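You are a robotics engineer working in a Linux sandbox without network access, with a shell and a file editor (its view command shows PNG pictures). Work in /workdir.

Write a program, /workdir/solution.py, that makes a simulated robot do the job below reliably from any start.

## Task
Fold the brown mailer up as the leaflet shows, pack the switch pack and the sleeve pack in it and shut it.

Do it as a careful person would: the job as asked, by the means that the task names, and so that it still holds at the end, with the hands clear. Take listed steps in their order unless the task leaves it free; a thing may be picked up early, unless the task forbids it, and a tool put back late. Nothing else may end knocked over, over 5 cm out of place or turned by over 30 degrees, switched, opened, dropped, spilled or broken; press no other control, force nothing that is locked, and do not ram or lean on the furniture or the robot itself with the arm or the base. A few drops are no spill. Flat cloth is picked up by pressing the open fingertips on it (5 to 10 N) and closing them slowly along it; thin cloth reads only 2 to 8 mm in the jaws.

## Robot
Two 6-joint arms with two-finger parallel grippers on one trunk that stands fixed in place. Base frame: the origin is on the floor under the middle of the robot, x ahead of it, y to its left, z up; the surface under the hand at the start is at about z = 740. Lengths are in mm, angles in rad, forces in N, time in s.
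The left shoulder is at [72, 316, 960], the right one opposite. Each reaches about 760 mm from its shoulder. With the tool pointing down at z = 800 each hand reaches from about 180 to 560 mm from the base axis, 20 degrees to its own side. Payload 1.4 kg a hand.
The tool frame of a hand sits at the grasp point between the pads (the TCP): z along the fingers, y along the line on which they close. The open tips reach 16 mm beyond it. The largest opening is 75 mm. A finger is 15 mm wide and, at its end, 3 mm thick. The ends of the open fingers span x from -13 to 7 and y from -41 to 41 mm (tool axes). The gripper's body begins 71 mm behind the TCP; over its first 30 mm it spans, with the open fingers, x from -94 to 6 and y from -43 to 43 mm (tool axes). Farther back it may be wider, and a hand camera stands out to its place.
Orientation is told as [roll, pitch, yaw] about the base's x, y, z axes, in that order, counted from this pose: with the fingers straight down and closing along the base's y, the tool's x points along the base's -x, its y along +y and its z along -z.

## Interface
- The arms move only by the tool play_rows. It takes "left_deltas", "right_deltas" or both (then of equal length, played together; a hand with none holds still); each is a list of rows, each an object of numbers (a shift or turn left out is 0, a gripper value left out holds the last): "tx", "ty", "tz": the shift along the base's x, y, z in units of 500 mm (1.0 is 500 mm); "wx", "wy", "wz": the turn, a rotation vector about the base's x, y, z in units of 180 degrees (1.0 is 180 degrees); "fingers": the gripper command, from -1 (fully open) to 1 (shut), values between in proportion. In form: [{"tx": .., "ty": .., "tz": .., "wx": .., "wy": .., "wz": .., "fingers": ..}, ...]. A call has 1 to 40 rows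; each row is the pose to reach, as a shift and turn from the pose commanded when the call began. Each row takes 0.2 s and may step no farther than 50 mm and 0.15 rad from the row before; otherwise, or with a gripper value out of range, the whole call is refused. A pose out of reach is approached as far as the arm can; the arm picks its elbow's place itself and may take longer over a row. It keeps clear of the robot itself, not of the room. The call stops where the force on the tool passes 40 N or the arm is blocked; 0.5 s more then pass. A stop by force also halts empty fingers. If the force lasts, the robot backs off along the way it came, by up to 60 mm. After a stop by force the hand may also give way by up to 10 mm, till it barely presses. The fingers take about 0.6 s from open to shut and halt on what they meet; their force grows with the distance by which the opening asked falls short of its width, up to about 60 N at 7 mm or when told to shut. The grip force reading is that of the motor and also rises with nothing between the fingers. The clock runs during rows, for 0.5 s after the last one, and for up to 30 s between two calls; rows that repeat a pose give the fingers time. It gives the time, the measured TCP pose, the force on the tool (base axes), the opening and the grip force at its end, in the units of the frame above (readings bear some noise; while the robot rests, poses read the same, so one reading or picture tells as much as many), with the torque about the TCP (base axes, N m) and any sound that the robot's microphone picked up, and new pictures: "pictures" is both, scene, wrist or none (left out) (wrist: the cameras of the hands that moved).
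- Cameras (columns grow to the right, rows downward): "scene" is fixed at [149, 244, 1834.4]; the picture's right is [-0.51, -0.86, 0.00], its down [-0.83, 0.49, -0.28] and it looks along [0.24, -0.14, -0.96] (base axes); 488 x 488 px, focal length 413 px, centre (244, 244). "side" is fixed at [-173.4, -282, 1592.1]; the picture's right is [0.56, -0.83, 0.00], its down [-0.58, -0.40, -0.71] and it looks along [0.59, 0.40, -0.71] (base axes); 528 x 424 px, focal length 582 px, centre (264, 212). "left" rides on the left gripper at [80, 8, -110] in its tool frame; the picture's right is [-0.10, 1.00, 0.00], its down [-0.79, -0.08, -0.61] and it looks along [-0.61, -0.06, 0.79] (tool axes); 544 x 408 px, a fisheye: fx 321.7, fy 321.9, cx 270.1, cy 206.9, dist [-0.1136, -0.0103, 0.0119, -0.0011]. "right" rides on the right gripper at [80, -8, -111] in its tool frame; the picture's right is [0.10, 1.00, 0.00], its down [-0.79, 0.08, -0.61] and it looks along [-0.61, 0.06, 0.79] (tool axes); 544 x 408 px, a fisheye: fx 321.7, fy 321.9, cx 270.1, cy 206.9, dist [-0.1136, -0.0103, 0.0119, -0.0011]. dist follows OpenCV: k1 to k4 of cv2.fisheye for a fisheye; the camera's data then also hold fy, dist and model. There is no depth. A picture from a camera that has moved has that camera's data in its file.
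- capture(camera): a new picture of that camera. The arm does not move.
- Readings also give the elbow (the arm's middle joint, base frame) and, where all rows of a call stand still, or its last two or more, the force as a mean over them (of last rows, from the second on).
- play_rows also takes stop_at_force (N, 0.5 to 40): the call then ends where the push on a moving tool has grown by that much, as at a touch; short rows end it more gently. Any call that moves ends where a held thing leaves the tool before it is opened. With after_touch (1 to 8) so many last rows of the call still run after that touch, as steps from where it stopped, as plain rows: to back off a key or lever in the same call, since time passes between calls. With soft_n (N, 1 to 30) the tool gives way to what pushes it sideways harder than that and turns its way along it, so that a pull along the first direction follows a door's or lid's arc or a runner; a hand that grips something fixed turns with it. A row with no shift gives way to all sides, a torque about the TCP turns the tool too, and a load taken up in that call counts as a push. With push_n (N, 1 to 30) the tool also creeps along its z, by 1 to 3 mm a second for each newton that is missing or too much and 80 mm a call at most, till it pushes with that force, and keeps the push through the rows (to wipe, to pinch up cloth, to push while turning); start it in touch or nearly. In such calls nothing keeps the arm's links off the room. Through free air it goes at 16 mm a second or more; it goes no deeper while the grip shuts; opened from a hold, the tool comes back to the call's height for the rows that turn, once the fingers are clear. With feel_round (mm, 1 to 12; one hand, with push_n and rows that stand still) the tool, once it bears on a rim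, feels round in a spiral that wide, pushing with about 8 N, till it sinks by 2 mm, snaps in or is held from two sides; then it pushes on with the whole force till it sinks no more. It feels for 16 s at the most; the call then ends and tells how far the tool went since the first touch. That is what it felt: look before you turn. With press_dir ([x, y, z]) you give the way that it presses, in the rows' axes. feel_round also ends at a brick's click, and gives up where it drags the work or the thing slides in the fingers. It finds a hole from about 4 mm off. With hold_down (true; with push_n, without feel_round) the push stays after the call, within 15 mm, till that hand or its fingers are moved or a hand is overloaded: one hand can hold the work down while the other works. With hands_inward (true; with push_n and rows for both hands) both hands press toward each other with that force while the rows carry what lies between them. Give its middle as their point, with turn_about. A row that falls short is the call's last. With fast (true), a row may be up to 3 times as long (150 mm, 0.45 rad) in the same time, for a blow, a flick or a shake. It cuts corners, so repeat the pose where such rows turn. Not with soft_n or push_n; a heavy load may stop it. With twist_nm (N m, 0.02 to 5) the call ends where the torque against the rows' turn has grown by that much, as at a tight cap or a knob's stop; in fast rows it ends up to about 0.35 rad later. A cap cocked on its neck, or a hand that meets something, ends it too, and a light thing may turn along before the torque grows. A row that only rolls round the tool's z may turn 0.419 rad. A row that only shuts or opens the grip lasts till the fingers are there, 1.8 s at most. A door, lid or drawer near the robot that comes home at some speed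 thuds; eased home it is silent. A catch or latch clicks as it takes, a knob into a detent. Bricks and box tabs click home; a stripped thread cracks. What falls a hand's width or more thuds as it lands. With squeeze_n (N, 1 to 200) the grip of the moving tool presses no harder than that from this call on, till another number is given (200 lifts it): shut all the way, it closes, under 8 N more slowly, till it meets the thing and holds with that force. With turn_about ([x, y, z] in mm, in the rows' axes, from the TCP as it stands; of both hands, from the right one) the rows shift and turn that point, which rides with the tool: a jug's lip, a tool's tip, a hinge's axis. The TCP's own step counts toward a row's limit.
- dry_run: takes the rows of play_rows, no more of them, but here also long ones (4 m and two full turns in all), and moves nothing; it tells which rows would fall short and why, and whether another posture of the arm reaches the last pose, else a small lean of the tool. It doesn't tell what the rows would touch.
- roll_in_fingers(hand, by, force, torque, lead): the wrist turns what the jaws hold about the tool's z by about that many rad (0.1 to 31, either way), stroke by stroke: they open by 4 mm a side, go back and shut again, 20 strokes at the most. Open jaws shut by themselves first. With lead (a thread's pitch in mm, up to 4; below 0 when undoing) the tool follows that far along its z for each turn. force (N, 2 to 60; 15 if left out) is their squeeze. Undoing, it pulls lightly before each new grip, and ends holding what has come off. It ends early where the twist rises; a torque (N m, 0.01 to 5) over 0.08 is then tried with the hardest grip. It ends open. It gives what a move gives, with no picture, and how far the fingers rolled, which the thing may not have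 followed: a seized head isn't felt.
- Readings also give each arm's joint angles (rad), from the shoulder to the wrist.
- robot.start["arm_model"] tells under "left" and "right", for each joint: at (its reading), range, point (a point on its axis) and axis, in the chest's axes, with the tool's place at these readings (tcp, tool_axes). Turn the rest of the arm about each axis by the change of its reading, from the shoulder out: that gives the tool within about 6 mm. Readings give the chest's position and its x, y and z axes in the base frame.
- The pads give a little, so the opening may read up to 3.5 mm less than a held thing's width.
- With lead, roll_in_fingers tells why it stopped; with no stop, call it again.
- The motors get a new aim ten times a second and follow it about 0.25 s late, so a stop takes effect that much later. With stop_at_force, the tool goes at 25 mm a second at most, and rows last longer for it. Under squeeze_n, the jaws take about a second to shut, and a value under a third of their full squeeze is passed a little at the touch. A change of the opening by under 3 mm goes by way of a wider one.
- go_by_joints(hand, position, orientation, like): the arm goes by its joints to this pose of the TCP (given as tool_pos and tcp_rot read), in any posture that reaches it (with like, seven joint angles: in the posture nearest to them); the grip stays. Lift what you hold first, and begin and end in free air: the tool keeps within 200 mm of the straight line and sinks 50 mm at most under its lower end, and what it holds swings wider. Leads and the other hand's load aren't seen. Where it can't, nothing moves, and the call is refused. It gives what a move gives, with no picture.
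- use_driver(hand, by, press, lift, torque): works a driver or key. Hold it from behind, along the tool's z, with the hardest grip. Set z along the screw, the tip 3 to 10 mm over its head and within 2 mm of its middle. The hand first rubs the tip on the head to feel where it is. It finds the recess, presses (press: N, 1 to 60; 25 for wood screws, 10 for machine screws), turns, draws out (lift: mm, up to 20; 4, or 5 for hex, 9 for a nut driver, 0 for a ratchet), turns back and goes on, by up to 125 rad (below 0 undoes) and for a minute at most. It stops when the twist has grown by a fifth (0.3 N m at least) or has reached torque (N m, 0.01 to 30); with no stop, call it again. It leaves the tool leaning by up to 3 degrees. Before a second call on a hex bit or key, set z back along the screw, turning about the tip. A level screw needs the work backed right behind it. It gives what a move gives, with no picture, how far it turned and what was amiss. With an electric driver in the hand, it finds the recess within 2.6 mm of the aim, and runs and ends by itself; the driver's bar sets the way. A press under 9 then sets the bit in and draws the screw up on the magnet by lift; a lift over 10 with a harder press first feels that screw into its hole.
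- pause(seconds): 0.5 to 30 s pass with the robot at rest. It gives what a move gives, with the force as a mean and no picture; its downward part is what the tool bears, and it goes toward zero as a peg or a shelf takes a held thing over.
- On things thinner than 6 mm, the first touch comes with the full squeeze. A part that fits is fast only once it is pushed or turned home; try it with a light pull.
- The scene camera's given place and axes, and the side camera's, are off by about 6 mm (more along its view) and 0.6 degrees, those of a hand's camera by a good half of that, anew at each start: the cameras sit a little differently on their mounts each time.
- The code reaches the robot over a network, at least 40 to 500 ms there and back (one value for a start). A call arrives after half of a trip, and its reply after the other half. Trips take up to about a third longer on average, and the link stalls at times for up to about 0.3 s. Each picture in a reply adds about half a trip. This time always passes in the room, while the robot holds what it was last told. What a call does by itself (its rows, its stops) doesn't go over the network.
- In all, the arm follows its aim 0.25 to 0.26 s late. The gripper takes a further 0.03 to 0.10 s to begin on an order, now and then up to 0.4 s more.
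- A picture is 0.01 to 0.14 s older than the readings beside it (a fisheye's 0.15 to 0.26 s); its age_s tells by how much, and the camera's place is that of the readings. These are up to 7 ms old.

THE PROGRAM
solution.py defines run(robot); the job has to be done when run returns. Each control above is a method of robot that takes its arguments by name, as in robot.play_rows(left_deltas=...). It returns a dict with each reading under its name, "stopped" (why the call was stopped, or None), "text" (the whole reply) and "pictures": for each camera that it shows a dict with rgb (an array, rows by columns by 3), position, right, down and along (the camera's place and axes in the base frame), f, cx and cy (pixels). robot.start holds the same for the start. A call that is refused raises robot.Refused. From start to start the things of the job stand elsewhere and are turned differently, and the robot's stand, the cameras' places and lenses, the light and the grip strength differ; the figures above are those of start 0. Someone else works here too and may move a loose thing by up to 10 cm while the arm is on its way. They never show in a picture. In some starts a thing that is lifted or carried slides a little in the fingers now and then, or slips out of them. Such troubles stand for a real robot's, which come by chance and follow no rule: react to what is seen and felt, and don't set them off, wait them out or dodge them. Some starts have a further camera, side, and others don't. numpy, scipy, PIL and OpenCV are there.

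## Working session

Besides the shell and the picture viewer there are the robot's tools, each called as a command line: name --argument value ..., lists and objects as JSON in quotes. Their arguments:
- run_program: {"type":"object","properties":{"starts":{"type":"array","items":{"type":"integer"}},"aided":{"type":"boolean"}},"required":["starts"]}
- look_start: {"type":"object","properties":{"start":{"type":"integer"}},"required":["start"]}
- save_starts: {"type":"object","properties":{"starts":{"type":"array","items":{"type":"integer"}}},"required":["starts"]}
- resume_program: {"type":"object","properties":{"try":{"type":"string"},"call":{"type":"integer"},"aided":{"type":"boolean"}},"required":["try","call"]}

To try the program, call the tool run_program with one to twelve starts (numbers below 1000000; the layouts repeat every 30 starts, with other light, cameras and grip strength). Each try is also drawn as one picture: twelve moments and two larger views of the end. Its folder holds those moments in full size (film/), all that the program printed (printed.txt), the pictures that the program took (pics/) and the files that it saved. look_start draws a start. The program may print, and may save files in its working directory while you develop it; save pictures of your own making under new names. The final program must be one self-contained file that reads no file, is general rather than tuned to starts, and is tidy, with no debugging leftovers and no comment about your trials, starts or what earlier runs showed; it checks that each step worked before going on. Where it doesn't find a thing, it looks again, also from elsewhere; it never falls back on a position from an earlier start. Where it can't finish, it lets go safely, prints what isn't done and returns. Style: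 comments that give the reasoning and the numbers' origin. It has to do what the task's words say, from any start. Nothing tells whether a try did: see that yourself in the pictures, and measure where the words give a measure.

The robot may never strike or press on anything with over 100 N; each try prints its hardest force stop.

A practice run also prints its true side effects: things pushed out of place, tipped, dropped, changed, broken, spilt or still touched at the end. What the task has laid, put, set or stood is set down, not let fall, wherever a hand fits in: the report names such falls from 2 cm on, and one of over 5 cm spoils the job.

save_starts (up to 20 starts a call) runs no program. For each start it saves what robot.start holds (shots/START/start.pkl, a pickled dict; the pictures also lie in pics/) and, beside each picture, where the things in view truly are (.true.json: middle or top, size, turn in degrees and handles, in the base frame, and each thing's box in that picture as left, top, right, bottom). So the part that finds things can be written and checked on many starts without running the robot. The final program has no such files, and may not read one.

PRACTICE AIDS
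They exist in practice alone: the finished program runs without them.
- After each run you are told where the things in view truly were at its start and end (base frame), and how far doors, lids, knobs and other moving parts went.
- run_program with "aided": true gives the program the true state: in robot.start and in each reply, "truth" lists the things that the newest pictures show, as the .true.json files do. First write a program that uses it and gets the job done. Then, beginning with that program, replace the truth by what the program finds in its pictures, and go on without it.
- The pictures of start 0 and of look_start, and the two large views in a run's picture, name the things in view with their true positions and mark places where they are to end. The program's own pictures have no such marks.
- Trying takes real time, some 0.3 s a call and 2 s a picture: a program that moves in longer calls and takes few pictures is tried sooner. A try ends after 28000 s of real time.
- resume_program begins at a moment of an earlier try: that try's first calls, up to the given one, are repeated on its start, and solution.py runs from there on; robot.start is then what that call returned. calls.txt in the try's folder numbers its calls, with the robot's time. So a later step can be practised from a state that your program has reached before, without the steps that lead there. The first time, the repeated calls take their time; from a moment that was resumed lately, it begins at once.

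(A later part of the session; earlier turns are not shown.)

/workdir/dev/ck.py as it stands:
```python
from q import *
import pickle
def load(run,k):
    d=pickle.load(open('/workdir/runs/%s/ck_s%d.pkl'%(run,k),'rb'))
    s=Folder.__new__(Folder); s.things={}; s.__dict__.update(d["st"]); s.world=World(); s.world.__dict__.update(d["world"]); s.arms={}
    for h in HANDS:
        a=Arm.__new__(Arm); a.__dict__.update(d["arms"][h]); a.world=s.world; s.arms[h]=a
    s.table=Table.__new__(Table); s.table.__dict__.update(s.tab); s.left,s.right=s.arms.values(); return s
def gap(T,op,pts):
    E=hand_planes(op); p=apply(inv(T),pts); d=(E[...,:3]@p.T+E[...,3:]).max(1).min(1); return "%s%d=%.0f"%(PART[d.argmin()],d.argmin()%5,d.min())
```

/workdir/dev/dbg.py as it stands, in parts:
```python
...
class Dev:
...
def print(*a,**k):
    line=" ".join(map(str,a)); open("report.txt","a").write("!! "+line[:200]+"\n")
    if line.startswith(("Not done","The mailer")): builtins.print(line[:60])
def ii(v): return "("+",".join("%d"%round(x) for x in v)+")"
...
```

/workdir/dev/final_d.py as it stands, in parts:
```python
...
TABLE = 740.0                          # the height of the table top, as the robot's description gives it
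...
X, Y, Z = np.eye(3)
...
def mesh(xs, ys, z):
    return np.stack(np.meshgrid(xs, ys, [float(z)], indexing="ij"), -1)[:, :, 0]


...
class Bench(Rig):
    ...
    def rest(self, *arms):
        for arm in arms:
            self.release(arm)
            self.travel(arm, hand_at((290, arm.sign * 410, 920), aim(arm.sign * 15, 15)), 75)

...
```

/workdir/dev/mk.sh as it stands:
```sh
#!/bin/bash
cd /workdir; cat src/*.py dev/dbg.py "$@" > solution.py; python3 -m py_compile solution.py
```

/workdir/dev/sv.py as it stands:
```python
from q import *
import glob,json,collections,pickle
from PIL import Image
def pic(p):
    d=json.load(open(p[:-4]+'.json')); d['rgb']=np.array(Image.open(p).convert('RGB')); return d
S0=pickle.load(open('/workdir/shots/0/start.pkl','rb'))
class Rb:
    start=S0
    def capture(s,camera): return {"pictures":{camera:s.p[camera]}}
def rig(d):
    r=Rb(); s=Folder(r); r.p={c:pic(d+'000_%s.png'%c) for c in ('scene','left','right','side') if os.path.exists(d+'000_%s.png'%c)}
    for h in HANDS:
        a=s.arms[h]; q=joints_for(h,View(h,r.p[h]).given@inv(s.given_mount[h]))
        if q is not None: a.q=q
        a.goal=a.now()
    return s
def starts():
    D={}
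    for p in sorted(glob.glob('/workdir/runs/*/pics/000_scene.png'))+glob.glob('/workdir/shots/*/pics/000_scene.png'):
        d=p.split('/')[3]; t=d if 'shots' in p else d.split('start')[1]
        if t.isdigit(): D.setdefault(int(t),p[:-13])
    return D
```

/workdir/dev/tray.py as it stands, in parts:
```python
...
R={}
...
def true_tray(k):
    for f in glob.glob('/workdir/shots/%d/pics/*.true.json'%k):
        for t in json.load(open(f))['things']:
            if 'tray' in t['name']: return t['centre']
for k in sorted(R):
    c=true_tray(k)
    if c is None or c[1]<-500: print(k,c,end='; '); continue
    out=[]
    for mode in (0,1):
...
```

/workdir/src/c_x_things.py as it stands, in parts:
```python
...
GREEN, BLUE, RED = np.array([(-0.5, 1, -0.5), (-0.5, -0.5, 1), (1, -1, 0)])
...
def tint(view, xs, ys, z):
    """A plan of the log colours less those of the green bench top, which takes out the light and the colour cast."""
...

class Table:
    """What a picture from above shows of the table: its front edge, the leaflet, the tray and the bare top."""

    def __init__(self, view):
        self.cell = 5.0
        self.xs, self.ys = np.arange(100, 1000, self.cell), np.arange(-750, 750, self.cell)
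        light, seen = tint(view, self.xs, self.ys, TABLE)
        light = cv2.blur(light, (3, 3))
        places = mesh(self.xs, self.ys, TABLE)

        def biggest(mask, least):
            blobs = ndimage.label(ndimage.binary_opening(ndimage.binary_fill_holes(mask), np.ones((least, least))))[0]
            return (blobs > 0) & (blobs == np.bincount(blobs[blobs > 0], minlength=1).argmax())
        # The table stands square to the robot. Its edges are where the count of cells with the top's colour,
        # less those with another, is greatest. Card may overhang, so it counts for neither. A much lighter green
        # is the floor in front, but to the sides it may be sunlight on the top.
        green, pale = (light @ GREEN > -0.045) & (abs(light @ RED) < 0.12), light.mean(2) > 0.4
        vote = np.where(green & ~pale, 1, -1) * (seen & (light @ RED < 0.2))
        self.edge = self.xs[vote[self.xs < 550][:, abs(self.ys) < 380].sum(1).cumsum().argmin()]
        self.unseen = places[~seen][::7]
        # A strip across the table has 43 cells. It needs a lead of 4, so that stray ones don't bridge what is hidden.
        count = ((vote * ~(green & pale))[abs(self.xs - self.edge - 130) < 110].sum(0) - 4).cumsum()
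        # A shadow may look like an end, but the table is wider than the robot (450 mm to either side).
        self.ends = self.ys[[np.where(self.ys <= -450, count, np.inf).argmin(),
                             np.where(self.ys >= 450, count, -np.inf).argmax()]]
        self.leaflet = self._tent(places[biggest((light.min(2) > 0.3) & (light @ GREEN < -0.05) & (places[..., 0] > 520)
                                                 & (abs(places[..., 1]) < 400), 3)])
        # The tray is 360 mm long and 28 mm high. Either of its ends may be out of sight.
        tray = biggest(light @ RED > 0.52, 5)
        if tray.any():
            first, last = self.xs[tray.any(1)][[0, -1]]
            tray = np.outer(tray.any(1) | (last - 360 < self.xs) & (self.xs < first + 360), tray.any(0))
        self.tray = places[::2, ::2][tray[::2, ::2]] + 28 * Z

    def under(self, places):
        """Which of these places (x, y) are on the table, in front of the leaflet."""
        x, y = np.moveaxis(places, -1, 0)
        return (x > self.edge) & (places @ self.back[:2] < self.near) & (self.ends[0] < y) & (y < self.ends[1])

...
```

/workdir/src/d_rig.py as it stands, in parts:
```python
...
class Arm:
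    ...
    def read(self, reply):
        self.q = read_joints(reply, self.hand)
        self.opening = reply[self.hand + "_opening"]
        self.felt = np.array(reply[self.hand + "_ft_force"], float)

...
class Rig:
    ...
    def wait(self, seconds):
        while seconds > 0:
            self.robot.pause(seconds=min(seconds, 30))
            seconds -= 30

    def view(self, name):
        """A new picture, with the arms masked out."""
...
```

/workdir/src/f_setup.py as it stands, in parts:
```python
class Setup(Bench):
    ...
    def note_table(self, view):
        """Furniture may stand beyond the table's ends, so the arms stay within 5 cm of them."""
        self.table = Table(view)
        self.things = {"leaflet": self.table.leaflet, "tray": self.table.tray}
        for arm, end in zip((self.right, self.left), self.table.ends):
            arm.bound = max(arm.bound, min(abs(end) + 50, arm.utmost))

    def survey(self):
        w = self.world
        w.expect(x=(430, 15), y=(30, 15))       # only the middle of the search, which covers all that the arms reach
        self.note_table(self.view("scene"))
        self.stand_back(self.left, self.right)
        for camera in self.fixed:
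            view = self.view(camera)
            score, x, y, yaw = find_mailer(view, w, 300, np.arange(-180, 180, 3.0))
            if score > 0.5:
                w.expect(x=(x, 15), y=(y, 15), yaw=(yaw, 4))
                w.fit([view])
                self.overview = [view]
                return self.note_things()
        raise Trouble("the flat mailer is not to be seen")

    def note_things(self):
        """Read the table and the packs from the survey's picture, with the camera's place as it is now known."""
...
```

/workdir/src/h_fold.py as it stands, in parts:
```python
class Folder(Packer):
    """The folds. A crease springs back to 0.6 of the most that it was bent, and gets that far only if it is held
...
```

```bash
cd /workdir/dev; python3 - <<'E'
from sv import *
D=starts(); Y={}
for k in sorted(D):
    s=rig(D[k]); v=s.view("right")
    xs,ys=np.arange(100,800,5.0),np.arange(-700,-200,5.0)
    light,seen=tint(v,xs,ys,TABLE+20); light=cv2.blur(light,(3,3))
    m=ndimage.binary_opening(light@RED>0.52,np.ones((5,5)))
    if m.sum()>300: Y.setdefault(k%30,[]).append(ys[m.any(0)].max()-55)
print({k:int(np.median(v)) for k,v in sorted(Y.items())})
E
```

```text
{0: -462, 1: -437, 2: -452, 3: -490, 4: -620, 5: -595, 6: -537, 7: -525, 8: -605, 9: -475, 10: -530, 11: -507, 12: -380, 13: -485, 14: -535, 15: -395, 16: -480, 17: -515, 18: -595, 19: -580, 20: -565, 21: -575, 22: -480, 23: -525, 24: -465, 25: -505, 26: -550, 27: -605, 28: -490, 29: -492}
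```

```bash
cd /workdir/dev; python3 - <<'E'
s=open('tray.py').read()
s=s.replace("""    c=true_tray(k)
    if c is None or c[1]<-500: print(k,c,end='; '); continue
""","""    y={2:-540,12:-440,15:-440,3:-490,9:-490,11:-490,13:-490,17:-490,22:-490,1:-440}.get(k)
    if y is None: continue
    c=(load(R[k],3).table.edge+227,y)
""")
open('tray.py','w').write(s)
E
python3 tray.py 2>&1 | cut -c1-200
```

```text
 1 127_start181 (np.float64(512.0), -440) edge 285.0 432 ['[ 545. -310.] yaw-160 way-8 0s', '[ 545. -295.] yaw-160 way5 0s'] 
 2 127_start182 (np.float64(507.0), -540) edge 280.0 444 ['[ 390. -400.] yaw-140 way-37 0s', '[ 390. -385.] yaw-160 way-36 0s'] 
 3 103_start153 (np.float64(507.0), -490) edge 280.0 444 ['[ 390. -370.] yaw0 way-38 0s', '[ 390. -370.] yaw0 way-38 0s'] 
 9 083_start69 (np.float64(452.0), -490) edge 225.0 0 ['[ 410. -370.] yaw180 way-38 0s', '[ 410. -370.] yaw180 way-38 0s'] 
 11 100_start131 (np.float64(452.0), -490) edge 225.0 252 ['[ 535. -385.] yaw-59 way-41 0s', '[ 535. -370.] yaw0 way-46 0s'] 
 12 100_start132 (np.float64(397.0), -440) edge 170.0 552 ['[ 555. -295.] yaw20 way-25 0s', '[ 555. -295.] yaw20 way-25 0s'] 
 13 100_start133 (np.float64(452.0), -490) edge 225.0 427 ['[ 385. -370.] yaw180 way-38 0s', '[ 385. -370.] yaw180 way-38 0s'] 
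 15 127_start195 (np.float64(412.0), -440) edge 185.0 0 ['[ 295. -355.] yaw-19 way-30 0s', '[ 545. -295.] yaw19 way-1 0s'] 
 17 099_start107 (np.float64(492.0), -490) edge 265.0 54 ['[ 400. -385.] yaw19 way-37 0s', '[ 400. -370.] yaw0 way-38 0s'] 
 22 121_start172 (np.float64(462.0), -490) edge 235.0 0 ['[ 420. -385.] yaw-19 way-35 0s', '[ 420. -370.] yaw0 way-38 0s'] 
```

```bash
cd /workdir; python3 - <<'E'
p='src/c_x_things.py'; s=open(p).read()
s=s.replace('''
        def biggest(mask, least):
            blobs = ndimage.label(ndimage.binary_opening(ndimage.binary_fill_holes(mask), np.ones((least, least))))[0]
            return (blobs > 0) & (blobs == np.bincount(blobs[blobs > 0], minlength=1).argmax())
''','')
a=s.index("        # The tray is 360 mm long"); b=s.index("\n    def under(")
s=s[:a]+s[b:]
s=s.replace('''class Table:
    """What a picture from above shows of the table: its front edge, the leaflet, the tray and the bare top."""
''','''def biggest(mask, least):
    """The mask's biggest patch among those that are at least so many cells across."""
    blobs = ndimage.label(ndimage.binary_opening(ndimage.binary_fill_holes(mask), np.ones((least, least))))[0]
    return (blobs > 0) & (blobs == np.bincount(blobs[blobs > 0], minlength=1).argmax())


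def find_tray(view):
    """Points across the rim of the orange tray on the right part of the table; none if it isn't in sight.
    It measures 360 by 110 by 28 mm, and either of its ends may be hidden."""
    xs, ys = np.arange(100, 850, 5.0), np.arange(-750, -250, 5.0)
    tray = biggest(cv2.blur(tint(view, xs, ys, TABLE + 28)[0], (3, 3)) @ RED > 0.52, 5)
    if not 0 < 5 * tray.any(0).sum() < 160:
        return np.zeros((0, 3))
    first, last = xs[tray.any(1)][[0, -1]]
    tray = np.outer(tray.any(1) | (last - 360 < xs) & (xs < first + 360), tray.any(0))
    return mesh(xs, ys, TABLE + 28)[::2, ::2][tray[::2, ::2]]


class Table:
    """What a picture from above shows of the table: its front edge, its ends, the leaflet and the bare top."""
''')
open(p,'w').write(s)
p='src/f_setup.py'; s=open(p).read()
s=s.replace('"tray": self.table.tray}','"tray": find_tray(view)}')
s=s.rstrip("\n")+'''

    def note_tray(self):
        """The scene camera shows little or nothing of the tray, but the resting right hand looks down on it."""
        self.rest(self.right)
        self.wait(0.8)
        tray = find_tray(self.view(self.right.hand))
        if len(tray):
            self.things["tray"] = tray
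'''
s=s.replace('''                self.note_things()
                return self.rest(arm)
''','''                self.note_things()
                return self.note_tray() if arm is self.right else self.rest(arm)
''')
open(p,'w').write(s)
E
sed -n '/^class Table/,/self.edge = /p' src/c_x_things.py | cut -c1-100; cd dev; python3 - <<'E'
from sv import *
D=starts(); bad=0
for k in sorted(D):
    s=rig(D[k]); t=find_tray(s.view("scene")); h=find_tray(s.view("right"))
    for n,p in (("scene",t),("hand",h)):
        if len(p) and (p[:,1].max()>-365): print(k,k%30,n,p.min(0)[:2],p.max(0)[:2])
E
```

```text
class Table:
    """What a picture from above shows of the table: its front edge, its ends, the leaflet and the b

    def __init__(self, view):
        self.cell = 5.0
        self.xs, self.ys = np.arange(100, 1000, self.cell), np.arange(-750, 750, self.cell)
        light, seen = tint(view, self.xs, self.ys, TABLE)
        light = cv2.blur(light, (3, 3))
        places = mesh(self.xs, self.ys, TABLE)
        # The table stands square to the robot. Its edges are where the count of cells with the top'
        # less those with another, is greatest. Card may overhang, so it counts for neither. A much 
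        # is the floor in front, but to the sides it may be sunlight on the top.
        green, pale = (light @ GREEN > -0.045) & (abs(light @ RED) < 0.12), light.mean(2) > 0.4
        vote = np.where(green & ~pale, 1, -1) * (seen & (light @ RED < 0.2))
        self.edge = self.xs[vote[self.xs < 550][:, abs(self.ys) < 380].sum(1).cumsum().argmin()]
12 12 hand [ 220. -450.] [ 610. -330.]
15 15 hand [ 210. -450.] [ 610. -330.]
42 12 hand [ 210. -440.] [ 640. -320.]
45 15 hand [ 210. -440.] [ 730. -330.]
72 12 hand [ 210. -430.] [ 630. -320.]
75 15 hand [ 210. -450.] [ 720. -330.]
102 12 hand [ 210. -430.] [ 700. -310.]
132 12 hand [ 210. -430.] [ 710. -320.]
135 15 hand [ 220. -460.] [ 720. -340.]
162 12 hand [ 210. -440.] [ 630. -320.]
165 15 hand [ 220. -460.] [ 680. -340.]
192 12 hand [ 210. -440.] [ 620. -320.]
195 15 hand [ 210. -440.] [ 650. -330.]
```

```bash
cd /workdir; cat > dev/x3.py <<'E'
UPTO=4
def _nt(s):
    Folder.note_tray(s); p=s.things["tray"]; builtins.print("tray",len(p),*([ii(p.min(0)),ii(p.max(0))] if len(p) else []))
Dev.note_tray=_nt
E
bash dev/mk.sh dev/x3.py
```

```text
(no output)
```

run_program --starts '[195,192,182]' --aided true

```text
start 195: the program ran to its end; ended at 134 s after 85 calls; force stops 0; side effects: none; picture: runs/128_start195/film.png
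truly, at the start (base frame, mm): brown mailer middle [374.0, 162.0, 742.0], turned -12.0 degrees; switch pack middle [363.0, -107.0, 749.0], turned 11.0 degrees; brown mailer inside top [375.0, 166.0, 743.0], turned -12.0 degrees; sleeve pack middle [271.0, 523.0, 748.0], turned -152.0 degrees; brown mailer left lid wing middle [308.0, 353.0, 742.0], turned to -0.0 degrees (shut 90.0, open 0.0); brown mailer tuck flap middle [427.0, 411.0, 742.0], turned to 0.0 degrees (shut 90.0, open 0.0); brown mailer lid middle [410.0, 331.0, 742.0], turned to 0.0 degrees (shut 90.0, open 0.0); brown mailer left front ear middle [243.0, 102.0, 742.0], turned to -0.0 degrees (shut 90.0, open 0.0); brown mailer front wall middle [356.0, 77.0, 742.0], turned to -0.0 degrees (shut 90.0, open 0.0); brown mailer left back ear middle [279.0, 270.0, 742.0], turned to -0.0 degrees (shut 90.0, open 0.0); brown mailer back wall middle [392.0, 247.0, 742.0], turned to -0.1 degrees (shut 90.0, open 0.0); brown mailer left outer wall middle [252.0, 188.0, 742.0], turned to -0.0 degrees (shut 90.0, open 0.0); brown mailer right lid wing middle [512.0, 310.0, 742.0], turned to -0.0 degrees (shut 90.0, open 0.0); brown mailer left wall top middle [219.0, 195.0, 742.0], turned to -0.0 degrees (shut 90.0, open 0.0); brown mailer right front ear middle [468.0, 54.0, 742.0], turned to -0.0 degrees (shut 90.0, open 0.0); brown mailer left inner wall middle [187.0, 202.0, 742.0], turned to -0.0 degrees (shut 90.0, open 0.0)
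truly, at the end (base frame, mm): brown mailer middle [374.0, 162.0, 742.0], turned -12.0 degrees; switch pack middle [290.0, -306.0, 749.0], turned -19.0 degrees; brown mailer inside top [375.0, 166.0, 743.0], turned -12.0 degrees; sleeve pack middle [271.0, 523.0, 748.0], turned -152.0 degrees; brown mailer left lid wing middle [308.0, 353.0, 742.0], turned to -0.0 degrees (shut 90.0, open 0.0); scrap tray middle [405.0, -440.0, 754.0], turned -90.0 degrees; rusty switch middle [310.0, -550.0, 744.0], turned -85.0 degrees; brown mailer tuck flap middle [427.0, 411.0, 742.0], turned to 0.0 degrees (shut 90.0, open 0.0); brown mailer left back ear middle [279.0, 270.0, 742.0], turned to -0.0 degrees (shut 90.0, open 0.0); brown mailer lid middle [410.0, 331.0, 742.0], turned to 0.0 degrees (shut 90.0, open 0.0); brown mailer back wall middle [392.0, 247.0, 742.0], turned to -0.1 degrees (shut 90.0, open 0.0); switch lead middle [455.0, -537.0, 742.0]; bright switch middle [450.0, -575.0, 744.0], turned -96.0 degrees; brown mailer left outer wall middle [252.0, 188.0, 742.0], turned to -0.0 degrees (shut 90.0, open 0.0); brown mailer left wall top middle [219.0, 195.0, 742.0], turned to -0.0 degrees (shut 90.0, open 0.0); brown mailer left inner wall middle [187.0, 202.0, 742.0], turned to -0.0 degrees (shut 90.0, open 0.0)
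truly, parts that move: brown mailer left lid wing turns from 90 (shut) to 0 (open) degrees: -0 at the start, -0 to -0 on the way, -0 at the end; brown mailer tuck flap turns from 90 (shut) to 0 (open) degrees: 0 at the start, 0 to 0 on the way, 0 at the end; brown mailer lid turns from 90 (shut) to 0 (open) degrees: 0 at the start, 0 to 0 on the way, 0 at the end; brown mailer left front ear turns from 90 (shut) to 0 (open) degrees: -0 at the start, -0 to -0 on the way, -0 at the end; brown mailer front wall turns from 90 (shut) to 0 (open) degrees: -0 at the start, -0 to -0 on the way, -0 at the end; brown mailer left back ear turns from 90 (shut) to 0 (open) degrees: -0 at the start, -0 to -0 on the way, -0 at the end; brown mailer back wall turns from 90 (shut) to 0 (open) degrees: -0.1 at the start, -0.1 to -0.1 on the way, -0.1 at the end; brown mailer left outer wall turns from 90 (shut) to 0 (open) degrees: -0 at the start, -0 to -0 on the way, -0 at the end
tray 396 (240,-490,768) (590,-390,768)
Not done: lay the sleeve pack aside; fold the back wall; lif

start 192: the program ran to its end; ended at 128 s after 86 calls; force stops 0; side effects: none; picture: runs/128_start192/film.png
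truly, at the start (base frame, mm): brown mailer middle [356.0, 150.0, 742.0], turned -47.0 degrees; switch pack middle [352.0, -152.0, 749.0], turned -17.0 degrees; brown mailer inside top [359.0, 153.0, 743.0], turned -47.0 degrees; sleeve pack middle [304.0, 571.0, 748.0], turned -170.0 degrees; brown mailer front wall middle [293.0, 91.0, 742.0], turned to -0.0 degrees (shut 90.0, open 0.0); brown mailer right front ear middle [373.0, 8.0, 742.0], turned to -0.0 degrees (shut 90.0, open 0.0); brown mailer left inner wall middle [225.0, 289.0, 742.0], turned to -0.0 degrees (shut 90.0, open 0.0); brown mailer left wall top middle [248.0, 265.0, 742.0], turned to -0.0 degrees (shut 90.0, open 0.0); brown mailer right outer wall middle [442.0, 60.0, 742.0], turned to -0.0 degrees (shut 90.0, open 0.0); brown mailer left outer wall middle [271.0, 240.0, 742.0], turned to -0.0 degrees (shut 90.0, open 0.0); brown mailer left front ear middle [215.0, 175.0, 742.0], turned to -0.0 degrees (shut 90.0, open 0.0); brown mailer left back ear middle [340.0, 292.0, 742.0], turned to -0.0 degrees (shut 90.0, open 0.0); brown mailer right wall top middle [465.0, 35.0, 742.0], turned to -0.0 degrees (shut 90.0, open 0.0); brown mailer right inner wall middle [488.0, 11.0, 742.0], turned to -0.0 degrees (shut 90.0, open 0.0); brown mailer left lid wing middle [410.0, 345.0, 742.0], turned to -0.0 degrees (shut 90.0, open 0.0); brown mailer back wall middle [420.0, 210.0, 742.0], turned to -0.0 degrees (shut 90.0, open 0.0)
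truly, at the end (base frame, mm): brown mailer middle [356.0, 150.0, 742.0], turned -47.0 degrees; switch pack middle [558.0, -314.0, 749.0], turned 19.0 degrees; brown mailer inside top [359.0, 153.0, 743.0], turned -47.0 degrees; sleeve pack middle [304.0, 571.0, 748.0], turned -170.0 degrees; scrap tray middle [405.0, -440.0, 754.0], turned -90.0 degrees; brown mailer left back ear middle [340.0, 292.0, 742.0], turned to -0.0 degrees (shut 90.0, open 0.0); brown mailer left lid wing middle [410.0, 345.0, 742.0], turned to -0.0 degrees (shut 90.0, open 0.0); rusty switch middle [310.0, -550.0, 744.0], turned -85.0 degrees; brown mailer left inner wall middle [225.0, 289.0, 742.0], turned to -0.0 degrees (shut 90.0, open 0.0); brown mailer left wall top middle [248.0, 265.0, 742.0], turned to -0.0 degrees (shut 90.0, open 0.0); brown mailer left outer wall middle [271.0, 240.0, 742.0], turned to -0.0 degrees (shut 90.0, open 0.0); switch lead middle [455.0, -537.0, 742.0]; bright switch middle [450.0, -575.0, 744.0], turned -96.0 degrees; brown mailer lid middle [482.0, 269.0, 742.0], turned to 0.0 degrees (shut 90.0, open 0.0); brown mailer back wall middle [420.0, 210.0, 742.0], turned to -0.0 degrees (shut 90.0, open 0.0); brown mailer left front ear middle [215.0, 175.0, 742.0], turned to -0.0 degrees (shut 90.0, open 0.0)
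truly, parts that move: brown mailer front wall turns from 90 (shut) to 0 (open) degrees: -0 at the start, -0 to -0 on the way, -0 at the end; brown mailer right front ear turns from 90 (shut) to 0 (open) degrees: -0 at the start, -0 to -0 on the way, -0 at the end; brown mailer left inner wall turns from 90 (shut) to 0 (open) degrees: -0 at the start, -0 to -0 on the way, -0 at the end; brown mailer left wall top turns from 90 (shut) to 0 (open) degrees: -0 at the start, -0 to -0 on the way, -0 at the end; brown mailer right outer wall turns from 90 (shut) to 0 (open) degrees: -0 at the start, -0 to -0 on the way, -0 at the end; brown mailer left outer wall turns from 90 (shut) to 0 (open) degrees: -0 at the start, -0 to -0 on the way, -0 at the end; brown mailer left front ear turns from 90 (shut) to 0 (open) degrees: -0 at the start, -0 to -0 on the way, -0 at the end; brown mailer left back ear turns from 90 (shut) to 0 (open) degrees: -0 at the start, -0 to -0 on the way, -0 at the end
tray 396 (240,-490,768) (590,-390,768)
Not done: lay the sleeve pack aside; fold the back wall; lif

start 182: the program ran to its end; ended at 111 s after 84 calls; force stops 0; side effects: none; picture: runs/128_start182/film.png
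truly, at the start (base frame, mm): brown mailer middle [422.0, 13.0, 741.0], turned -83.0 degrees; switch pack middle [360.0, -340.0, 749.0], turned -102.0 degrees; brown mailer inside top [426.0, 14.0, 743.0], turned -83.0 degrees; sleeve pack middle [382.0, 327.0, 748.0], turned -140.0 degrees; brown mailer right front ear middle [351.0, -111.0, 741.0], turned to -0.0 degrees (shut 90.0, open 0.0); brown mailer front wall middle [336.0, 3.0, 741.0], turned to 0.0 degrees (shut 90.0, open 0.0); brown mailer right outer wall middle [438.0, -110.0, 741.0], turned to -0.0 degrees (shut 90.0, open 0.0); brown mailer right wall top middle [442.0, -143.0, 741.0], turned to 0.0 degrees (shut 90.0, open 0.0); brown mailer right inner wall middle [446.0, -176.0, 741.0], turned to 0.0 degrees (shut 90.0, open 0.0); brown mailer left front ear middle [323.0, 117.0, 741.0], turned to -0.0 degrees (shut 90.0, open 0.0); brown mailer left outer wall middle [407.0, 136.0, 741.0], turned to -0.0 degrees (shut 90.0, open 0.0); brown mailer left wall top middle [402.0, 170.0, 741.0], turned to 0.0 degrees (shut 90.0, open 0.0); brown mailer right back ear middle [521.0, -90.0, 741.0], turned to 0.0 degrees (shut 90.0, open 0.0); brown mailer left inner wall middle [398.0, 203.0, 741.0], turned to 0.0 degrees (shut 90.0, open 0.0); brown mailer back wall middle [509.0, 24.0, 741.0], turned to -0.0 degrees (shut 90.0, open 0.0); brown mailer left back ear middle [493.0, 138.0, 741.0], turned to 0.0 degrees (shut 90.0, open 0.0)
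truly, at the end (base frame, mm): brown mailer middle [422.0, 13.0, 741.0], turned -83.0 degrees; switch pack middle [390.0, -394.0, 749.0], turned -140.0 degrees; brown mailer inside top [426.0, 14.0, 743.0], turned -83.0 degrees; sleeve pack middle [382.0, 327.0, 748.0], turned -140.0 degrees; brown mailer left inner wall middle [398.0, 203.0, 741.0], turned to 0.0 degrees (shut 90.0, open 0.0); scrap tray middle [505.0, -540.0, 754.0], turned -90.0 degrees; rusty switch middle [410.0, -650.0, 744.0], turned -85.0 degrees; brown mailer left wall top middle [402.0, 170.0, 741.0], turned to 0.0 degrees (shut 90.0, open 0.0); brown mailer right inner wall middle [446.0, -176.0, 741.0], turned to 0.0 degrees (shut 90.0, open 0.0); brown mailer left front ear middle [323.0, 117.0, 741.0], turned to -0.0 degrees (shut 90.0, open 0.0); brown mailer right front ear middle [351.0, -111.0, 741.0], turned to -0.0 degrees (shut 90.0, open 0.0); brown mailer left outer wall middle [407.0, 136.0, 741.0], turned to -0.0 degrees (shut 90.0, open 0.0); brown mailer right wall top middle [442.0, -143.0, 741.0], turned to 0.0 degrees (shut 90.0, open 0.0); brown mailer right outer wall middle [438.0, -110.0, 741.0], turned to -0.0 degrees (shut 90.0, open 0.0); brown mailer left back ear middle [493.0, 138.0, 741.0], turned to 0.0 degrees (shut 90.0, open 0.0); switch lead middle [555.0, -637.0, 742.0]
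truly, parts that move: brown mailer right front ear turns from 90 (shut) to 0 (open) degrees: -0 at the start, -0 to -0 on the way, -0 at the end; brown mailer front wall turns from 90 (shut) to 0 (open) degrees: 0 at the start, 0 to 0 on the way, 0 at the end; brown mailer right outer wall turns from 90 (shut) to 0 (open) degrees: -0 at the start, -0 to -0 on the way, -0 at the end; brown mailer right wall top turns from 90 (shut) to 0 (open) degrees: 0 at the start, 0 to 0 on the way, 0 at the end; brown mailer right inner wall turns from 90 (shut) to 0 (open) degrees: 0 at the start, 0 to 0 on the way, 0 at the end; brown mailer left front ear turns from 90 (shut) to 0 (open) degrees: -0 at the start, -0 to -0 on the way, -0 at the end; brown mailer left outer wall turns from 90 (shut) to 0 (open) degrees: -0 at the start, -0 to -0 on the way, -0 at the end; brown mailer left wall top turns from 90 (shut) to 0 (open) degrees: 0 at the start, 0 to 0 on the way, 0 at the end
tray 432 (320,-600,768) (670,-490,768)
Not done: lay the sleeve pack aside; fold the back wall; lif
```

```bash
cd /workdir; cat src/*.py > solution.py; cp solution.py dev/final_e.py; python3 -m py_compile solution.py; grep -n "truth\|open(\|pickle\|\.save\|imwrite" solution.py; awk 'length>120' solution.py; python3 -m pyflakes solution.py 2>&1 | head; wc -l solution.py
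```

```text
1216:        priors = [w.saved()]
1219:            priors.append(w.saved())
1223:            results.append((self.explain(views, doubt), w.saved(), prior))
1232:        w, before = self.world, self.world.saved()
1243:                before = w.saved()
1551:            before = w.saved()
python3.13: No module named pyflakes
2327 solution.py
```

run_program --starts '[220,221,222,223,224,225,226,227,228,229,230,231]'

```text
start 220: the program ran to its end; ended at 1197 s after 482 calls; force stops 0; side effects: none; picture: runs/129_start220/film.png
truly, at the start (base frame, mm): brown mailer middle [368.0, 95.0, 742.0], turned -111.0 degrees; switch pack middle [349.0, -347.0, 749.0], turned 149.0 degrees; brown mailer inside top [372.0, 94.0, 743.0], turned -111.0 degrees; sleeve pack middle [510.0, 352.0, 748.0], turned -170.0 degrees; brown mailer right inner wall middle [298.0, -83.0, 742.0], turned to -0.0 degrees (shut 90.0, open 0.0); brown mailer right wall top middle [310.0, -52.0, 742.0], turned to -0.0 degrees (shut 90.0, open 0.0); brown mailer right outer wall middle [323.0, -20.0, 742.0], turned to -0.0 degrees (shut 90.0, open 0.0); brown mailer right front ear middle [246.0, 20.0, 742.0], turned to -0.0 degrees (shut 90.0, open 0.0); brown mailer right back ear middle [406.0, -43.0, 742.0], turned to -0.0 degrees (shut 90.0, open 0.0); brown mailer front wall middle [287.0, 127.0, 742.0], turned to -0.0 degrees (shut 90.0, open 0.0); brown mailer right lid wing middle [491.0, -65.0, 742.0], turned to -0.0 degrees (shut 90.0, open 0.0); brown mailer back wall middle [449.0, 64.0, 742.0], turned to -0.0 degrees (shut 90.0, open 0.0); brown mailer left front ear middle [330.0, 234.0, 742.0], turned to -0.0 degrees (shut 90.0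, open 0.0); brown mailer lid middle [528.0, 32.0, 742.0], turned to 0.0 degrees (shut 90.0, open 0.0); brown mailer left inner wall middle [438.0, 273.0, 742.0], turned to -0.0 degrees (shut 90.0, open 0.0); brown mailer left wall top middle [426.0, 242.0, 742.0], turned to -0.0 degrees (shut 90.0, open 0.0)
truly, at the end (base frame, mm): brown mailer middle [427.0, -6.0, 741.0], turned -94.0 degrees; switch pack middle [424.0, -5.0, 752.0], turned -93.0 degrees; brown mailer inside top [431.0, -6.0, 743.0], turned -94.0 degrees; sleeve pack middle [424.0, -7.0, 769.0], turned 86.0 degrees; scrap tray middle [455.0, -590.0, 754.0], turned -90.0 degrees; rusty switch middle [360.0, -700.0, 744.0], turned -85.0 degrees; brown mailer right wall top middle [421.0, -96.0, 803.0], turned to 86.5 degrees (shut 90.0, open 0.0); brown mailer right front ear middle [389.0, -93.0, 771.0], turned to 89.5 degrees (shut 90.0, open 0.0); brown mailer left front ear middle [401.0, 87.0, 771.0], turned to 89.5 degrees (shut 90.0, open 0.0); brown mailer left wall top middle [433.0, 85.0, 803.0], turned to 90.3 degrees (shut 90.0, open 0.0); brown mailer right outer wall middle [421.0, -99.0, 772.0], turned to 89.6 degrees (shut 90.0, open 0.0); brown mailer right inner wall middle [421.0, -92.0, 773.0], turned to 92.8 degrees (shut 90.0, open 0.0); brown mailer left outer wall middle [433.0, 88.0, 772.0], turned to 89.5 degrees (shut 90.0, open 0.0); brown mailer right lid wing middle [422.0, -87.0, 778.0], turned to 90.5 degrees (shut 90.0, open 0.0); brown mailer left inner wall middle [433.0, 81.0, 772.0], turned to 89.0 degrees (shut 90.0, open 0.0); brown mailer right back ear middle [452.0, -98.0, 770.0], turned to 89.5 degrees (shut 90.0, open 0.0)
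truly, parts that move: brown mailer right inner wall turns from 90 (shut) to 0 (open) degrees: -0 at the start, -0 to 107.1 on the way, 92.8 at the end; brown mailer right wall top turns from 90 (shut) to 0 (open) degrees: -0 at the start, -0.8 to 98.1 on the way, 86.5 at the end; brown mailer right outer wall turns from 90 (shut) to 0 (open) degrees: -0 at the start, -7.3 to 90.1 on the way, 89.6 at the end; brown mailer right front ear turns from 90 (shut) to 0 (open) degrees: -0 at the start, -28.5 to 153.9 on the way, 89.5 at the end; brown mailer right back ear turns from 90 (shut) to 0 (open) degrees: -0 at the start, -27.3 to 145.9 on the way, 89.5 at the end; brown mailer front wall turns from 90 (shut) to 0 (open) degrees: -0 at the start, -0 to 147.9 on the way, 89.1 at the end; brown mailer right lid wing turns from 90 (shut) to 0 (open) degrees: -0 at the start, -0 to 152.3 on the way, 90.5 at the end; brown mailer back wall turns from 90 (shut) to 0 (open) degrees: -0 at the start, -0.1 to 147.4 on the way, 91 at the end
The mailer is folded, packed and shut.

start 221: the program ran to its end; ended at 1233 s after 521 calls; force stops 0; side effects: none; picture: runs/129_start221/film.png
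truly, at the start (base frame, mm): brown mailer middle [424.0, -9.0, 742.0], turned -51.0 degrees; switch pack middle [539.0, -273.0, 749.0], turned -59.0 degrees; brown mailer inside top [427.0, -6.0, 743.0], turned -51.0 degrees; sleeve pack middle [487.0, 331.0, 748.0], turned -177.0 degrees; brown mailer left wall top middle [325.0, 114.0, 742.0], turned to -0.0 degrees (shut 90.0, open 0.0); brown mailer left inner wall middle [304.0, 140.0, 742.0], turned to -0.0 degrees (shut 90.0, open 0.0); brown mailer left outer wall middle [346.0, 88.0, 742.0], turned to -0.0 degrees (shut 90.0, open 0.0); brown mailer left front ear middle [285.0, 27.0, 742.0], turned to -0.0 degrees (shut 90.0, open 0.0); brown mailer left back ear middle [419.0, 134.0, 742.0], turned to -0.0 degrees (shut 90.0, open 0.0); brown mailer front wall middle [356.0, -63.0, 742.0], turned to -0.0 degrees (shut 90.0, open 0.0); brown mailer left lid wing middle [493.0, 181.0, 742.0], turned to -0.0 degrees (shut 90.0, open 0.0); brown mailer back wall middle [492.0, 46.0, 742.0], turned to -0.0 degrees (shut 90.0, open 0.0); scrap tray middle [455.0, -540.0, 754.0], turned -90.0 degrees; rusty switch middle [360.0, -650.0, 744.0], turned -85.0 degrees; brown mailer lid middle [558.0, 99.0, 742.0], turned to 0.0 degrees (shut 90.0, open 0.0); brown mailer right outer wall middle [501.0, -106.0, 742.0], turned to -0.0 degrees (shut 90.0, open 0.0)
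truly, at the end (base frame, mm): brown mailer middle [422.0, 4.0, 741.0], turned -94.0 degrees; switch pack middle [422.0, 9.0, 752.0], turned 85.0 degrees; sleeve pack middle [420.0, 5.0, 769.0], turned 86.0 degrees; scrap tray middle [455.0, -540.0, 754.0], turned -90.0 degrees; rusty switch middle [360.0, -650.0, 744.0], turned -85.0 degrees; brown mailer left wall top middle [429.0, 94.0, 803.0], turned to 90.1 degrees (shut 90.0, open 0.0); brown mailer left front ear middle [398.0, 96.0, 771.0], turned to 89.5 degrees (shut 90.0, open 0.0); switch lead middle [505.0, -637.0, 742.0]; brown mailer right wall top middle [416.0, -86.0, 803.0], turned to 87.6 degrees (shut 90.0, open 0.0); brown mailer left outer wall middle [430.0, 97.0, 772.0], turned to 89.5 degrees (shut 90.0, open 0.0); brown mailer left inner wall middle [429.0, 90.0, 773.0], turned to 89.2 degrees (shut 90.0, open 0.0); brown mailer right outer wall middle [415.0, -89.0, 772.0], turned to 89.5 degrees (shut 90.0, open 0.0); brown mailer left lid wing middle [430.0, 85.0, 778.0], turned to 92.7 degrees (shut 90.0, open 0.0); brown mailer right inner wall middle [416.0, -82.0, 773.0], turned to 91.7 degrees (shut 90.0, open 0.0); bright switch middle [500.0, -675.0, 744.0], turned -96.0 degrees; brown mailer right lid wing middle [417.0, -77.0, 778.0], turned to 92.4 degrees (shut 90.0, open 0.0)
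truly, parts that move: brown mailer left wall top turns from 90 (shut) to 0 (open) degrees: -0 at the start, -0.9 to 98.5 on the way, 90.1 at the end; brown mailer left inner wall turns from 90 (shut) to 0 (open) degrees: -0 at the start, -0 to 110.6 on the way, 89.2 at the end; brown mailer left outer wall turns from 90 (shut) to 0 (open) degrees: -0 at the start, -0.6 to 90 on the way, 89.5 at the end; brown mailer left front ear turns from 90 (shut) to 0 (open) degrees: -0 at the start, -24.4 to 156.4 on the way, 89.5 at the end; brown mailer left back ear turns from 90 (shut) to 0 (open) degrees: -0 at the start, -21.6 to 151.1 on the way, 89.5 at the end; brown mailer front wall turns from 90 (shut) to 0 (open) degrees: -0 at the start, -0 to 147.8 on the way, 89.1 at the end; brown mailer left lid wing turns from 90 (shut) to 0 (open) degrees: -0 at the start, -33.6 to 155.2 on the way, 92.7 at the end; brown mailer back wall turns from 90 (shut) to 0 (open) degrees: -0 at the start, -0.1 to 146.9 on the way, 91 at the end
pack the switch pack: stopped in row 2 (right hand): the held thing left the tool; the commanded pose is now the measured one
The mailer is folded, packed and shut.

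start 222: the program ran to its end; ended at 1348 s after 499 calls; force stops 0; side effects: none; picture: runs/129_start222/film.png
truly, at the start (base frame, mm): brown mailer middle [356.0, 150.0, 742.0], turned -47.0 degrees; switch pack middle [352.0, -152.0, 749.0], turned -17.0 degrees; brown mailer inside top [359.0, 153.0, 743.0], turned -47.0 degrees; sleeve pack middle [304.0, 571.0, 748.0], turned -170.0 degrees; brown mailer front wall middle [293.0, 91.0, 742.0], turned to -0.0 degrees (shut 90.0, open 0.0); brown mailer left back ear middle [340.0, 292.0, 742.0], turned to -0.0 degrees (shut 90.0, open 0.0); brown mailer right front ear middle [373.0, 8.0, 742.0], turned to -0.0 degrees (shut 90.0, open 0.0); brown mailer left lid wing middle [410.0, 345.0, 742.0], turned to -0.0 degrees (shut 90.0, open 0.0); brown mailer left inner wall middle [225.0, 289.0, 742.0], turned to -0.0 degrees (shut 90.0, open 0.0); brown mailer left wall top middle [248.0, 265.0, 742.0], turned to -0.0 degrees (shut 90.0, open 0.0); brown mailer left outer wall middle [271.0, 240.0, 742.0], turned to -0.0 degrees (shut 90.0, open 0.0); brown mailer left front ear middle [215.0, 175.0, 742.0], turned to -0.0 degrees (shut 90.0, open 0.0); brown mailer right outer wall middle [442.0, 60.0, 742.0], turned to -0.0 degrees (shut 90.0, open 0.0); brown mailer right wall top middle [465.0, 35.0, 742.0], turned to -0.0 degrees (shut 90.0, open 0.0); brown mailer back wall middle [420.0, 210.0, 742.0], turned to -0.0 degrees (shut 90.0, open 0.0); brown mailer lid middle [482.0, 269.0, 742.0], turned to 0.0 degrees (shut 90.0, open 0.0)
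truly, at the end (base frame, mm): brown mailer middle [426.0, -4.0, 741.0], turned -103.0 degrees; switch pack middle [425.0, -2.0, 752.0], turned 77.0 degrees; sleeve pack middle [423.0, -2.0, 769.0], turned 77.0 degrees; scrap tray middle [405.0, -440.0, 754.0], turned -90.0 degrees; rusty switch middle [310.0, -550.0, 744.0], turned -85.0 degrees; switch lead middle [455.0, -537.0, 742.0]; bright switch middle [450.0, -575.0, 744.0], turned -96.0 degrees; brown mailer right wall top middle [405.0, -92.0, 803.0], turned to 88.9 degrees (shut 90.0, open 0.0); brown mailer left front ear middle [415.0, 91.0, 771.0], turned to 89.5 degrees (shut 90.0, open 0.0); brown mailer left wall top middle [446.0, 84.0, 803.0], turned to 89.3 degrees (shut 90.0, open 0.0); brown mailer right outer wall middle [405.0, -95.0, 772.0], turned to 89.5 degrees (shut 90.0, open 0.0); brown mailer right inner wall middle [406.0, -88.0, 773.0], turned to 90.4 degrees (shut 90.0, open 0.0); brown mailer left outer wall middle [447.0, 87.0, 772.0], turned to 89.5 degrees (shut 90.0, open 0.0); brown mailer right lid wing middle [408.0, -83.0, 778.0], turned to 91.4 degrees (shut 90.0, open 0.0); brown mailer left inner wall middle [445.0, 80.0, 773.0], turned to 90.0 degrees (shut 90.0, open 0.0); brown mailer left lid wing middle [445.0, 76.0, 778.0], turned to 91.1 degrees (shut 90.0, open 0.0)
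truly, parts that move: brown mailer front wall turns from 90 (shut) to 0 (open) degrees: -0 at the start, -0 to 147.7 on the way, 89.1 at the end; brown mailer left back ear turns from 90 (shut) to 0 (open) degrees: -0 at the start, -24.4 to 147.7 on the way, 89.5 at the end; brown mailer right front ear turns from 90 (shut) to 0 (open) degrees: -0 at the start, -27.9 to 158.3 on the way, 89.5 at the end; brown mailer left lid wing turns from 90 (shut) to 0 (open) degrees: -0 at the start, -37.4 to 152.5 on the way, 91.1 at the end; brown mailer left inner wall turns from 90 (shut) to 0 (open) degrees: -0 at the start, -0 to 111 on the way, 90 at the end; brown mailer left wall top turns from 90 (shut) to 0 (open) degrees: -0 at the start, -0.7 to 98.3 on the way, 89.3 at the end; brown mailer left outer wall turns from 90 (shut) to 0 (open) degrees: -0 at the start, -0.5 to 90 on the way, 89.5 at the end; brown mailer left front ear turns from 90 (shut) to 0 (open) degrees: -0 at the start, -24.6 to 157.1 on the way, 89.5 at the end
The mailer is folded, packed and shut.

start 223: the program ran to its end; ended at 1243 s after 493 calls; force stops 0; side effects: none; picture: runs/129_start223/film.png
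truly, at the start (base frame, mm): brown mailer middle [459.0, 46.0, 742.0], turned -137.0 degrees; switch pack middle [384.0, -263.0, 749.0], turned -144.0 degrees; brown mailer inside top [461.0, 43.0, 743.0], turned -137.0 degrees; sleeve pack middle [370.0, 447.0, 748.0], turned 133.0 degrees; brown mailer right inner wall middle [319.0, -85.0, 742.0], turned to -0.0 degrees (shut 90.0, open 0.0); brown mailer right wall top middle [343.0, -62.0, 742.0], turned to -0.0 degrees (shut 90.0, open 0.0); brown mailer front wall middle [400.0, 109.0, 742.0], turned to -0.0 degrees (shut 90.0, open 0.0); brown mailer right outer wall middle [368.0, -39.0, 742.0], turned to -0.0 degrees (shut 90.0, open 0.0); brown mailer right front ear middle [316.0, 30.0, 742.0], turned to -0.0 degrees (shut 90.0, open 0.0); brown mailer right back ear middle [433.0, -95.0, 742.0], turned to -0.0 degrees (shut 90.0, open 0.0); brown mailer left front ear middle [484.0, 187.0, 742.0], turned to -0.0 degrees (shut 90.0, open 0.0); brown mailer right lid wing middle [501.0, -152.0, 742.0], turned to -0.0 degrees (shut 90.0, open 0.0); brown mailer left outer wall middle [549.0, 131.0, 742.0], turned to -0.0 degrees (shut 90.0, open 0.0); brown mailer back wall middle [518.0, -18.0, 742.0], turned to -0.0 degrees (shut 90.0, open 0.0); brown mailer left wall top middle [574.0, 154.0, 742.0], turned to -0.0 degrees (shut 90.0, open 0.0); brown mailer left inner wall middle [598.0, 177.0, 742.0], turned to -0.0 degrees (shut 90.0, open 0.0)
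truly, at the end (base frame, mm): brown mailer middle [421.0, 2.0, 741.0], turned -91.0 degrees; switch pack middle [423.0, 0.0, 752.0], turned -91.0 degrees; brown mailer inside top [425.0, 2.0, 743.0], turned -91.0 degrees; sleeve pack middle [422.0, -1.0, 769.0], turned 89.0 degrees; scrap tray middle [455.0, -540.0, 754.0], turned -90.0 degrees; rusty switch middle [360.0, -650.0, 744.0], turned -85.0 degrees; brown mailer left wall top middle [424.0, 92.0, 803.0], turned to 89.0 degrees (shut 90.0, open 0.0); switch lead middle [505.0, -637.0, 742.0]; brown mailer left front ear middle [392.0, 93.0, 771.0], turned to 89.5 degrees (shut 90.0, open 0.0); brown mailer right wall top middle [419.0, -88.0, 803.0], turned to 85.1 degrees (shut 90.0, open 0.0); brown mailer right front ear middle [387.0, -87.0, 771.0], turned to 89.5 degrees (shut 90.0, open 0.0); brown mailer left outer wall middle [424.0, 96.0, 772.0], turned to 89.5 degrees (shut 90.0, open 0.0); brown mailer right outer wall middle [419.0, -91.0, 772.0], turned to 89.6 degrees (shut 90.0, open 0.0); brown mailer left inner wall middle [424.0, 89.0, 773.0], turned to 90.3 degrees (shut 90.0, open 0.0); brown mailer left lid wing middle [424.0, 84.0, 778.0], turned to 91.3 degrees (shut 90.0, open 0.0); brown mailer right inner wall middle [419.0, -84.0, 773.0], turned to 94.2 degrees (shut 90.0, open 0.0)
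truly, parts that move: brown mailer right inner wall turns from 90 (shut) to 0 (open) degrees: -0 at the start, -0 to 111 on the way, 94.2 at the end; brown mailer right wall top turns from 90 (shut) to 0 (open) degrees: -0 at the start, -1.1 to 98.3 on the way, 85.1 at the end; brown mailer front wall turns from 90 (shut) to 0 (open) degrees: -0 at the start, -0.1 to 148.1 on the way, 89.1 at the end; brown mailer right outer wall turns from 90 (shut) to 0 (open) degrees: -0 at the start, -9.2 to 90.4 on the way, 89.6 at the end; brown mailer right front ear turns from 90 (shut) to 0 (open) degrees: -0 at the start, -29.3 to 151.1 on the way, 89.5 at the end; brown mailer right back ear turns from 90 (shut) to 0 (open) degrees: -0 at the start, -25 to 147.8 on the way, 89.5 at the end; brown mailer left front ear turns from 90 (shut) to 0 (open) degrees: -0 at the start, -25.1 to 153.6 on the way, 89.5 at the end; brown mailer right lid wing turns from 90 (shut) to 0 (open) degrees: -0 at the start, -0 to 153.7 on the way, 91.8 at the end
The mailer is folded, packed and shut.

start 224: the program ran to its end; ended at 1258 s after 508 calls; force stops 0; side effects: none; picture: runs/129_start224/film.png
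truly, at the start (base frame, mm): brown mailer middle [363.0, -32.0, 742.0], turned -120.0 degrees; switch pack middle [531.0, -328.0, 749.0], turned 23.0 degrees; brown mailer inside top [366.0, -34.0, 743.0], turned -120.0 degrees; sleeve pack middle [558.0, 260.0, 748.0], turned 81.0 degrees; brown mailer right outer wall middle [300.0, -139.0, 742.0], turned to -0.0 degrees (shut 90.0, open 0.0); brown mailer right wall top middle [283.0, -168.0, 742.0], turned to -0.0 degrees (shut 90.0, open 0.0); brown mailer right inner wall middle [266.0, -197.0, 742.0], turned to -0.0 degrees (shut 90.0, open 0.0); brown mailer right back ear middle [379.0, -175.0, 742.0], turned to -0.0 degrees (shut 90.0, open 0.0); brown mailer right front ear middle [231.0, -88.0, 742.0], turned to -0.0 degrees (shut 90.0, open 0.0); brown mailer back wall middle [438.0, -76.0, 742.0], turned to -0.0 degrees (shut 90.0, open 0.0); brown mailer front wall middle [288.0, 12.0, 742.0], turned to -0.0 degrees (shut 90.0, open 0.0); brown mailer right lid wing middle [459.0, -210.0, 742.0], turned to -0.0 degrees (shut 90.0, open 0.0); brown mailer lid middle [512.0, -119.0, 742.0], turned to -0.0 degrees (shut 90.0, open 0.0); brown mailer left outer wall middle [426.0, 75.0, 742.0], turned to 0.0 degrees (shut 90.0, open 0.0); brown mailer left back ear middle [495.0, 24.0, 742.0], turned to -0.0 degrees (shut 90.0, open 0.0); brown mailer left front ear middle [347.0, 110.0, 742.0], turned to -0.0 degrees (shut 90.0, open 0.0)
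truly, at the end (base frame, mm): brown mailer middle [423.0, -6.0, 741.0], turned -93.0 degrees; switch pack middle [420.0, -5.0, 752.0], turned 87.0 degrees; brown mailer inside top [427.0, -6.0, 743.0], turned -93.0 degrees; sleeve pack middle [421.0, -6.0, 769.0], turned -93.0 degrees; scrap tray middle [455.0, -540.0, 754.0], turned -90.0 degrees; rusty switch middle [360.0, -650.0, 744.0], turned -85.0 degrees; brown mailer right wall top middle [418.0, -96.0, 803.0], turned to 89.3 degrees (shut 90.0, open 0.0); brown mailer right front ear middle [385.0, -94.0, 772.0], turned to 89.5 degrees (shut 90.0, open 0.0); switch lead middle [505.0, -637.0, 742.0]; brown mailer left front ear middle [394.0, 86.0, 772.0], turned to 89.5 degrees (shut 90.0, open 0.0); brown mailer left wall top middle [428.0, 84.0, 803.0], turned to 84.3 degrees (shut 90.0, open 0.0); brown mailer right outer wall middle [418.0, -99.0, 772.0], turned to 89.5 degrees (shut 90.0, open 0.0); brown mailer right inner wall middle [418.0, -92.0, 773.0], turned to 90.0 degrees (shut 90.0, open 0.0); brown mailer right lid wing middle [419.0, -88.0, 778.0], turned to 90.7 degrees (shut 90.0, open 0.0); brown mailer left outer wall middle [428.0, 88.0, 772.0], turned to 89.6 degrees (shut 90.0, open 0.0); brown mailer left inner wall middle [427.0, 80.0, 773.0], turned to 95.0 degrees (shut 90.0, open 0.0)
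truly, parts that move: brown mailer right outer wall turns from 90 (shut) to 0 (open) degrees: -0 at the start, -8.3 to 90.3 on the way, 89.5 at the end; brown mailer right wall top turns from 90 (shut) to 0 (open) degrees: -0 at the start, -0.7 to 98.3 on the way, 89.3 at the end; brown mailer right inner wall turns from 90 (shut) to 0 (open) degrees: -0 at the start, -0 to 111.5 on the way, 90 at the end; brown mailer right back ear turns from 90 (shut) to 0 (open) degrees: -0 at the start, -27.8 to 146.4 on the way, 89.5 at the end; brown mailer right front ear turns from 90 (shut) to 0 (open) degrees: -0 at the start, -28.9 to 151.8 on the way, 89.5 at the end; brown mailer back wall turns from 90 (shut) to 0 (open) degrees: -0 at the start, -0.1 to 147.8 on the way, 91 at the end; brown mailer front wall turns from 90 (shut) to 0 (open) degrees: -0 at the start, -0 to 148 on the way, 86.6 at the end; brown mailer right lid wing turns from 90 (shut) to 0 (open) degrees: -0 at the start, -0 to 152.9 on the way, 90.7 at the end
The mailer is folded, packed and shut.

start 225: the program ran to its end; ended at 1153 s after 469 calls; force stops 0; side effects: none; picture: runs/129_start225/film.png
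truly, at the start (base frame, mm): brown mailer middle [374.0, 162.0, 742.0], turned -12.0 degrees; switch pack middle [363.0, -107.0, 749.0], turned 11.0 degrees; brown mailer inside top [375.0, 166.0, 743.0], turned -12.0 degrees; sleeve pack middle [271.0, 523.0, 748.0], turned -152.0 degrees; brown mailer left front ear middle [243.0, 102.0, 742.0], turned to -0.0 degrees (shut 90.0, open 0.0); brown mailer front wall middle [356.0, 77.0, 742.0], turned to -0.0 degrees (shut 90.0, open 0.0); brown mailer left outer wall middle [252.0, 188.0, 742.0], turned to -0.0 degrees (shut 90.0, open 0.0); brown mailer left back ear middle [279.0, 270.0, 742.0], turned to -0.0 degrees (shut 90.0, open 0.0); brown mailer left lid wing middle [308.0, 353.0, 742.0], turned to -0.0 degrees (shut 90.0, open 0.0); brown mailer left wall top middle [219.0, 195.0, 742.0], turned to -0.0 degrees (shut 90.0, open 0.0); brown mailer right front ear middle [468.0, 54.0, 742.0], turned to -0.0 degrees (shut 90.0, open 0.0); brown mailer left inner wall middle [187.0, 202.0, 742.0], turned to -0.0 degrees (shut 90.0, open 0.0); brown mailer back wall middle [392.0, 247.0, 742.0], turned to -0.1 degrees (shut 90.0, open 0.0); brown mailer lid middle [410.0, 331.0, 742.0], turned to 0.0 degrees (shut 90.0, open 0.0); brown mailer right outer wall middle [495.0, 136.0, 742.0], turned to -0.0 degrees (shut 90.0, open 0.0); brown mailer tuck flap middle [427.0, 411.0, 742.0], turned to 0.0 degrees (shut 90.0, open 0.0)
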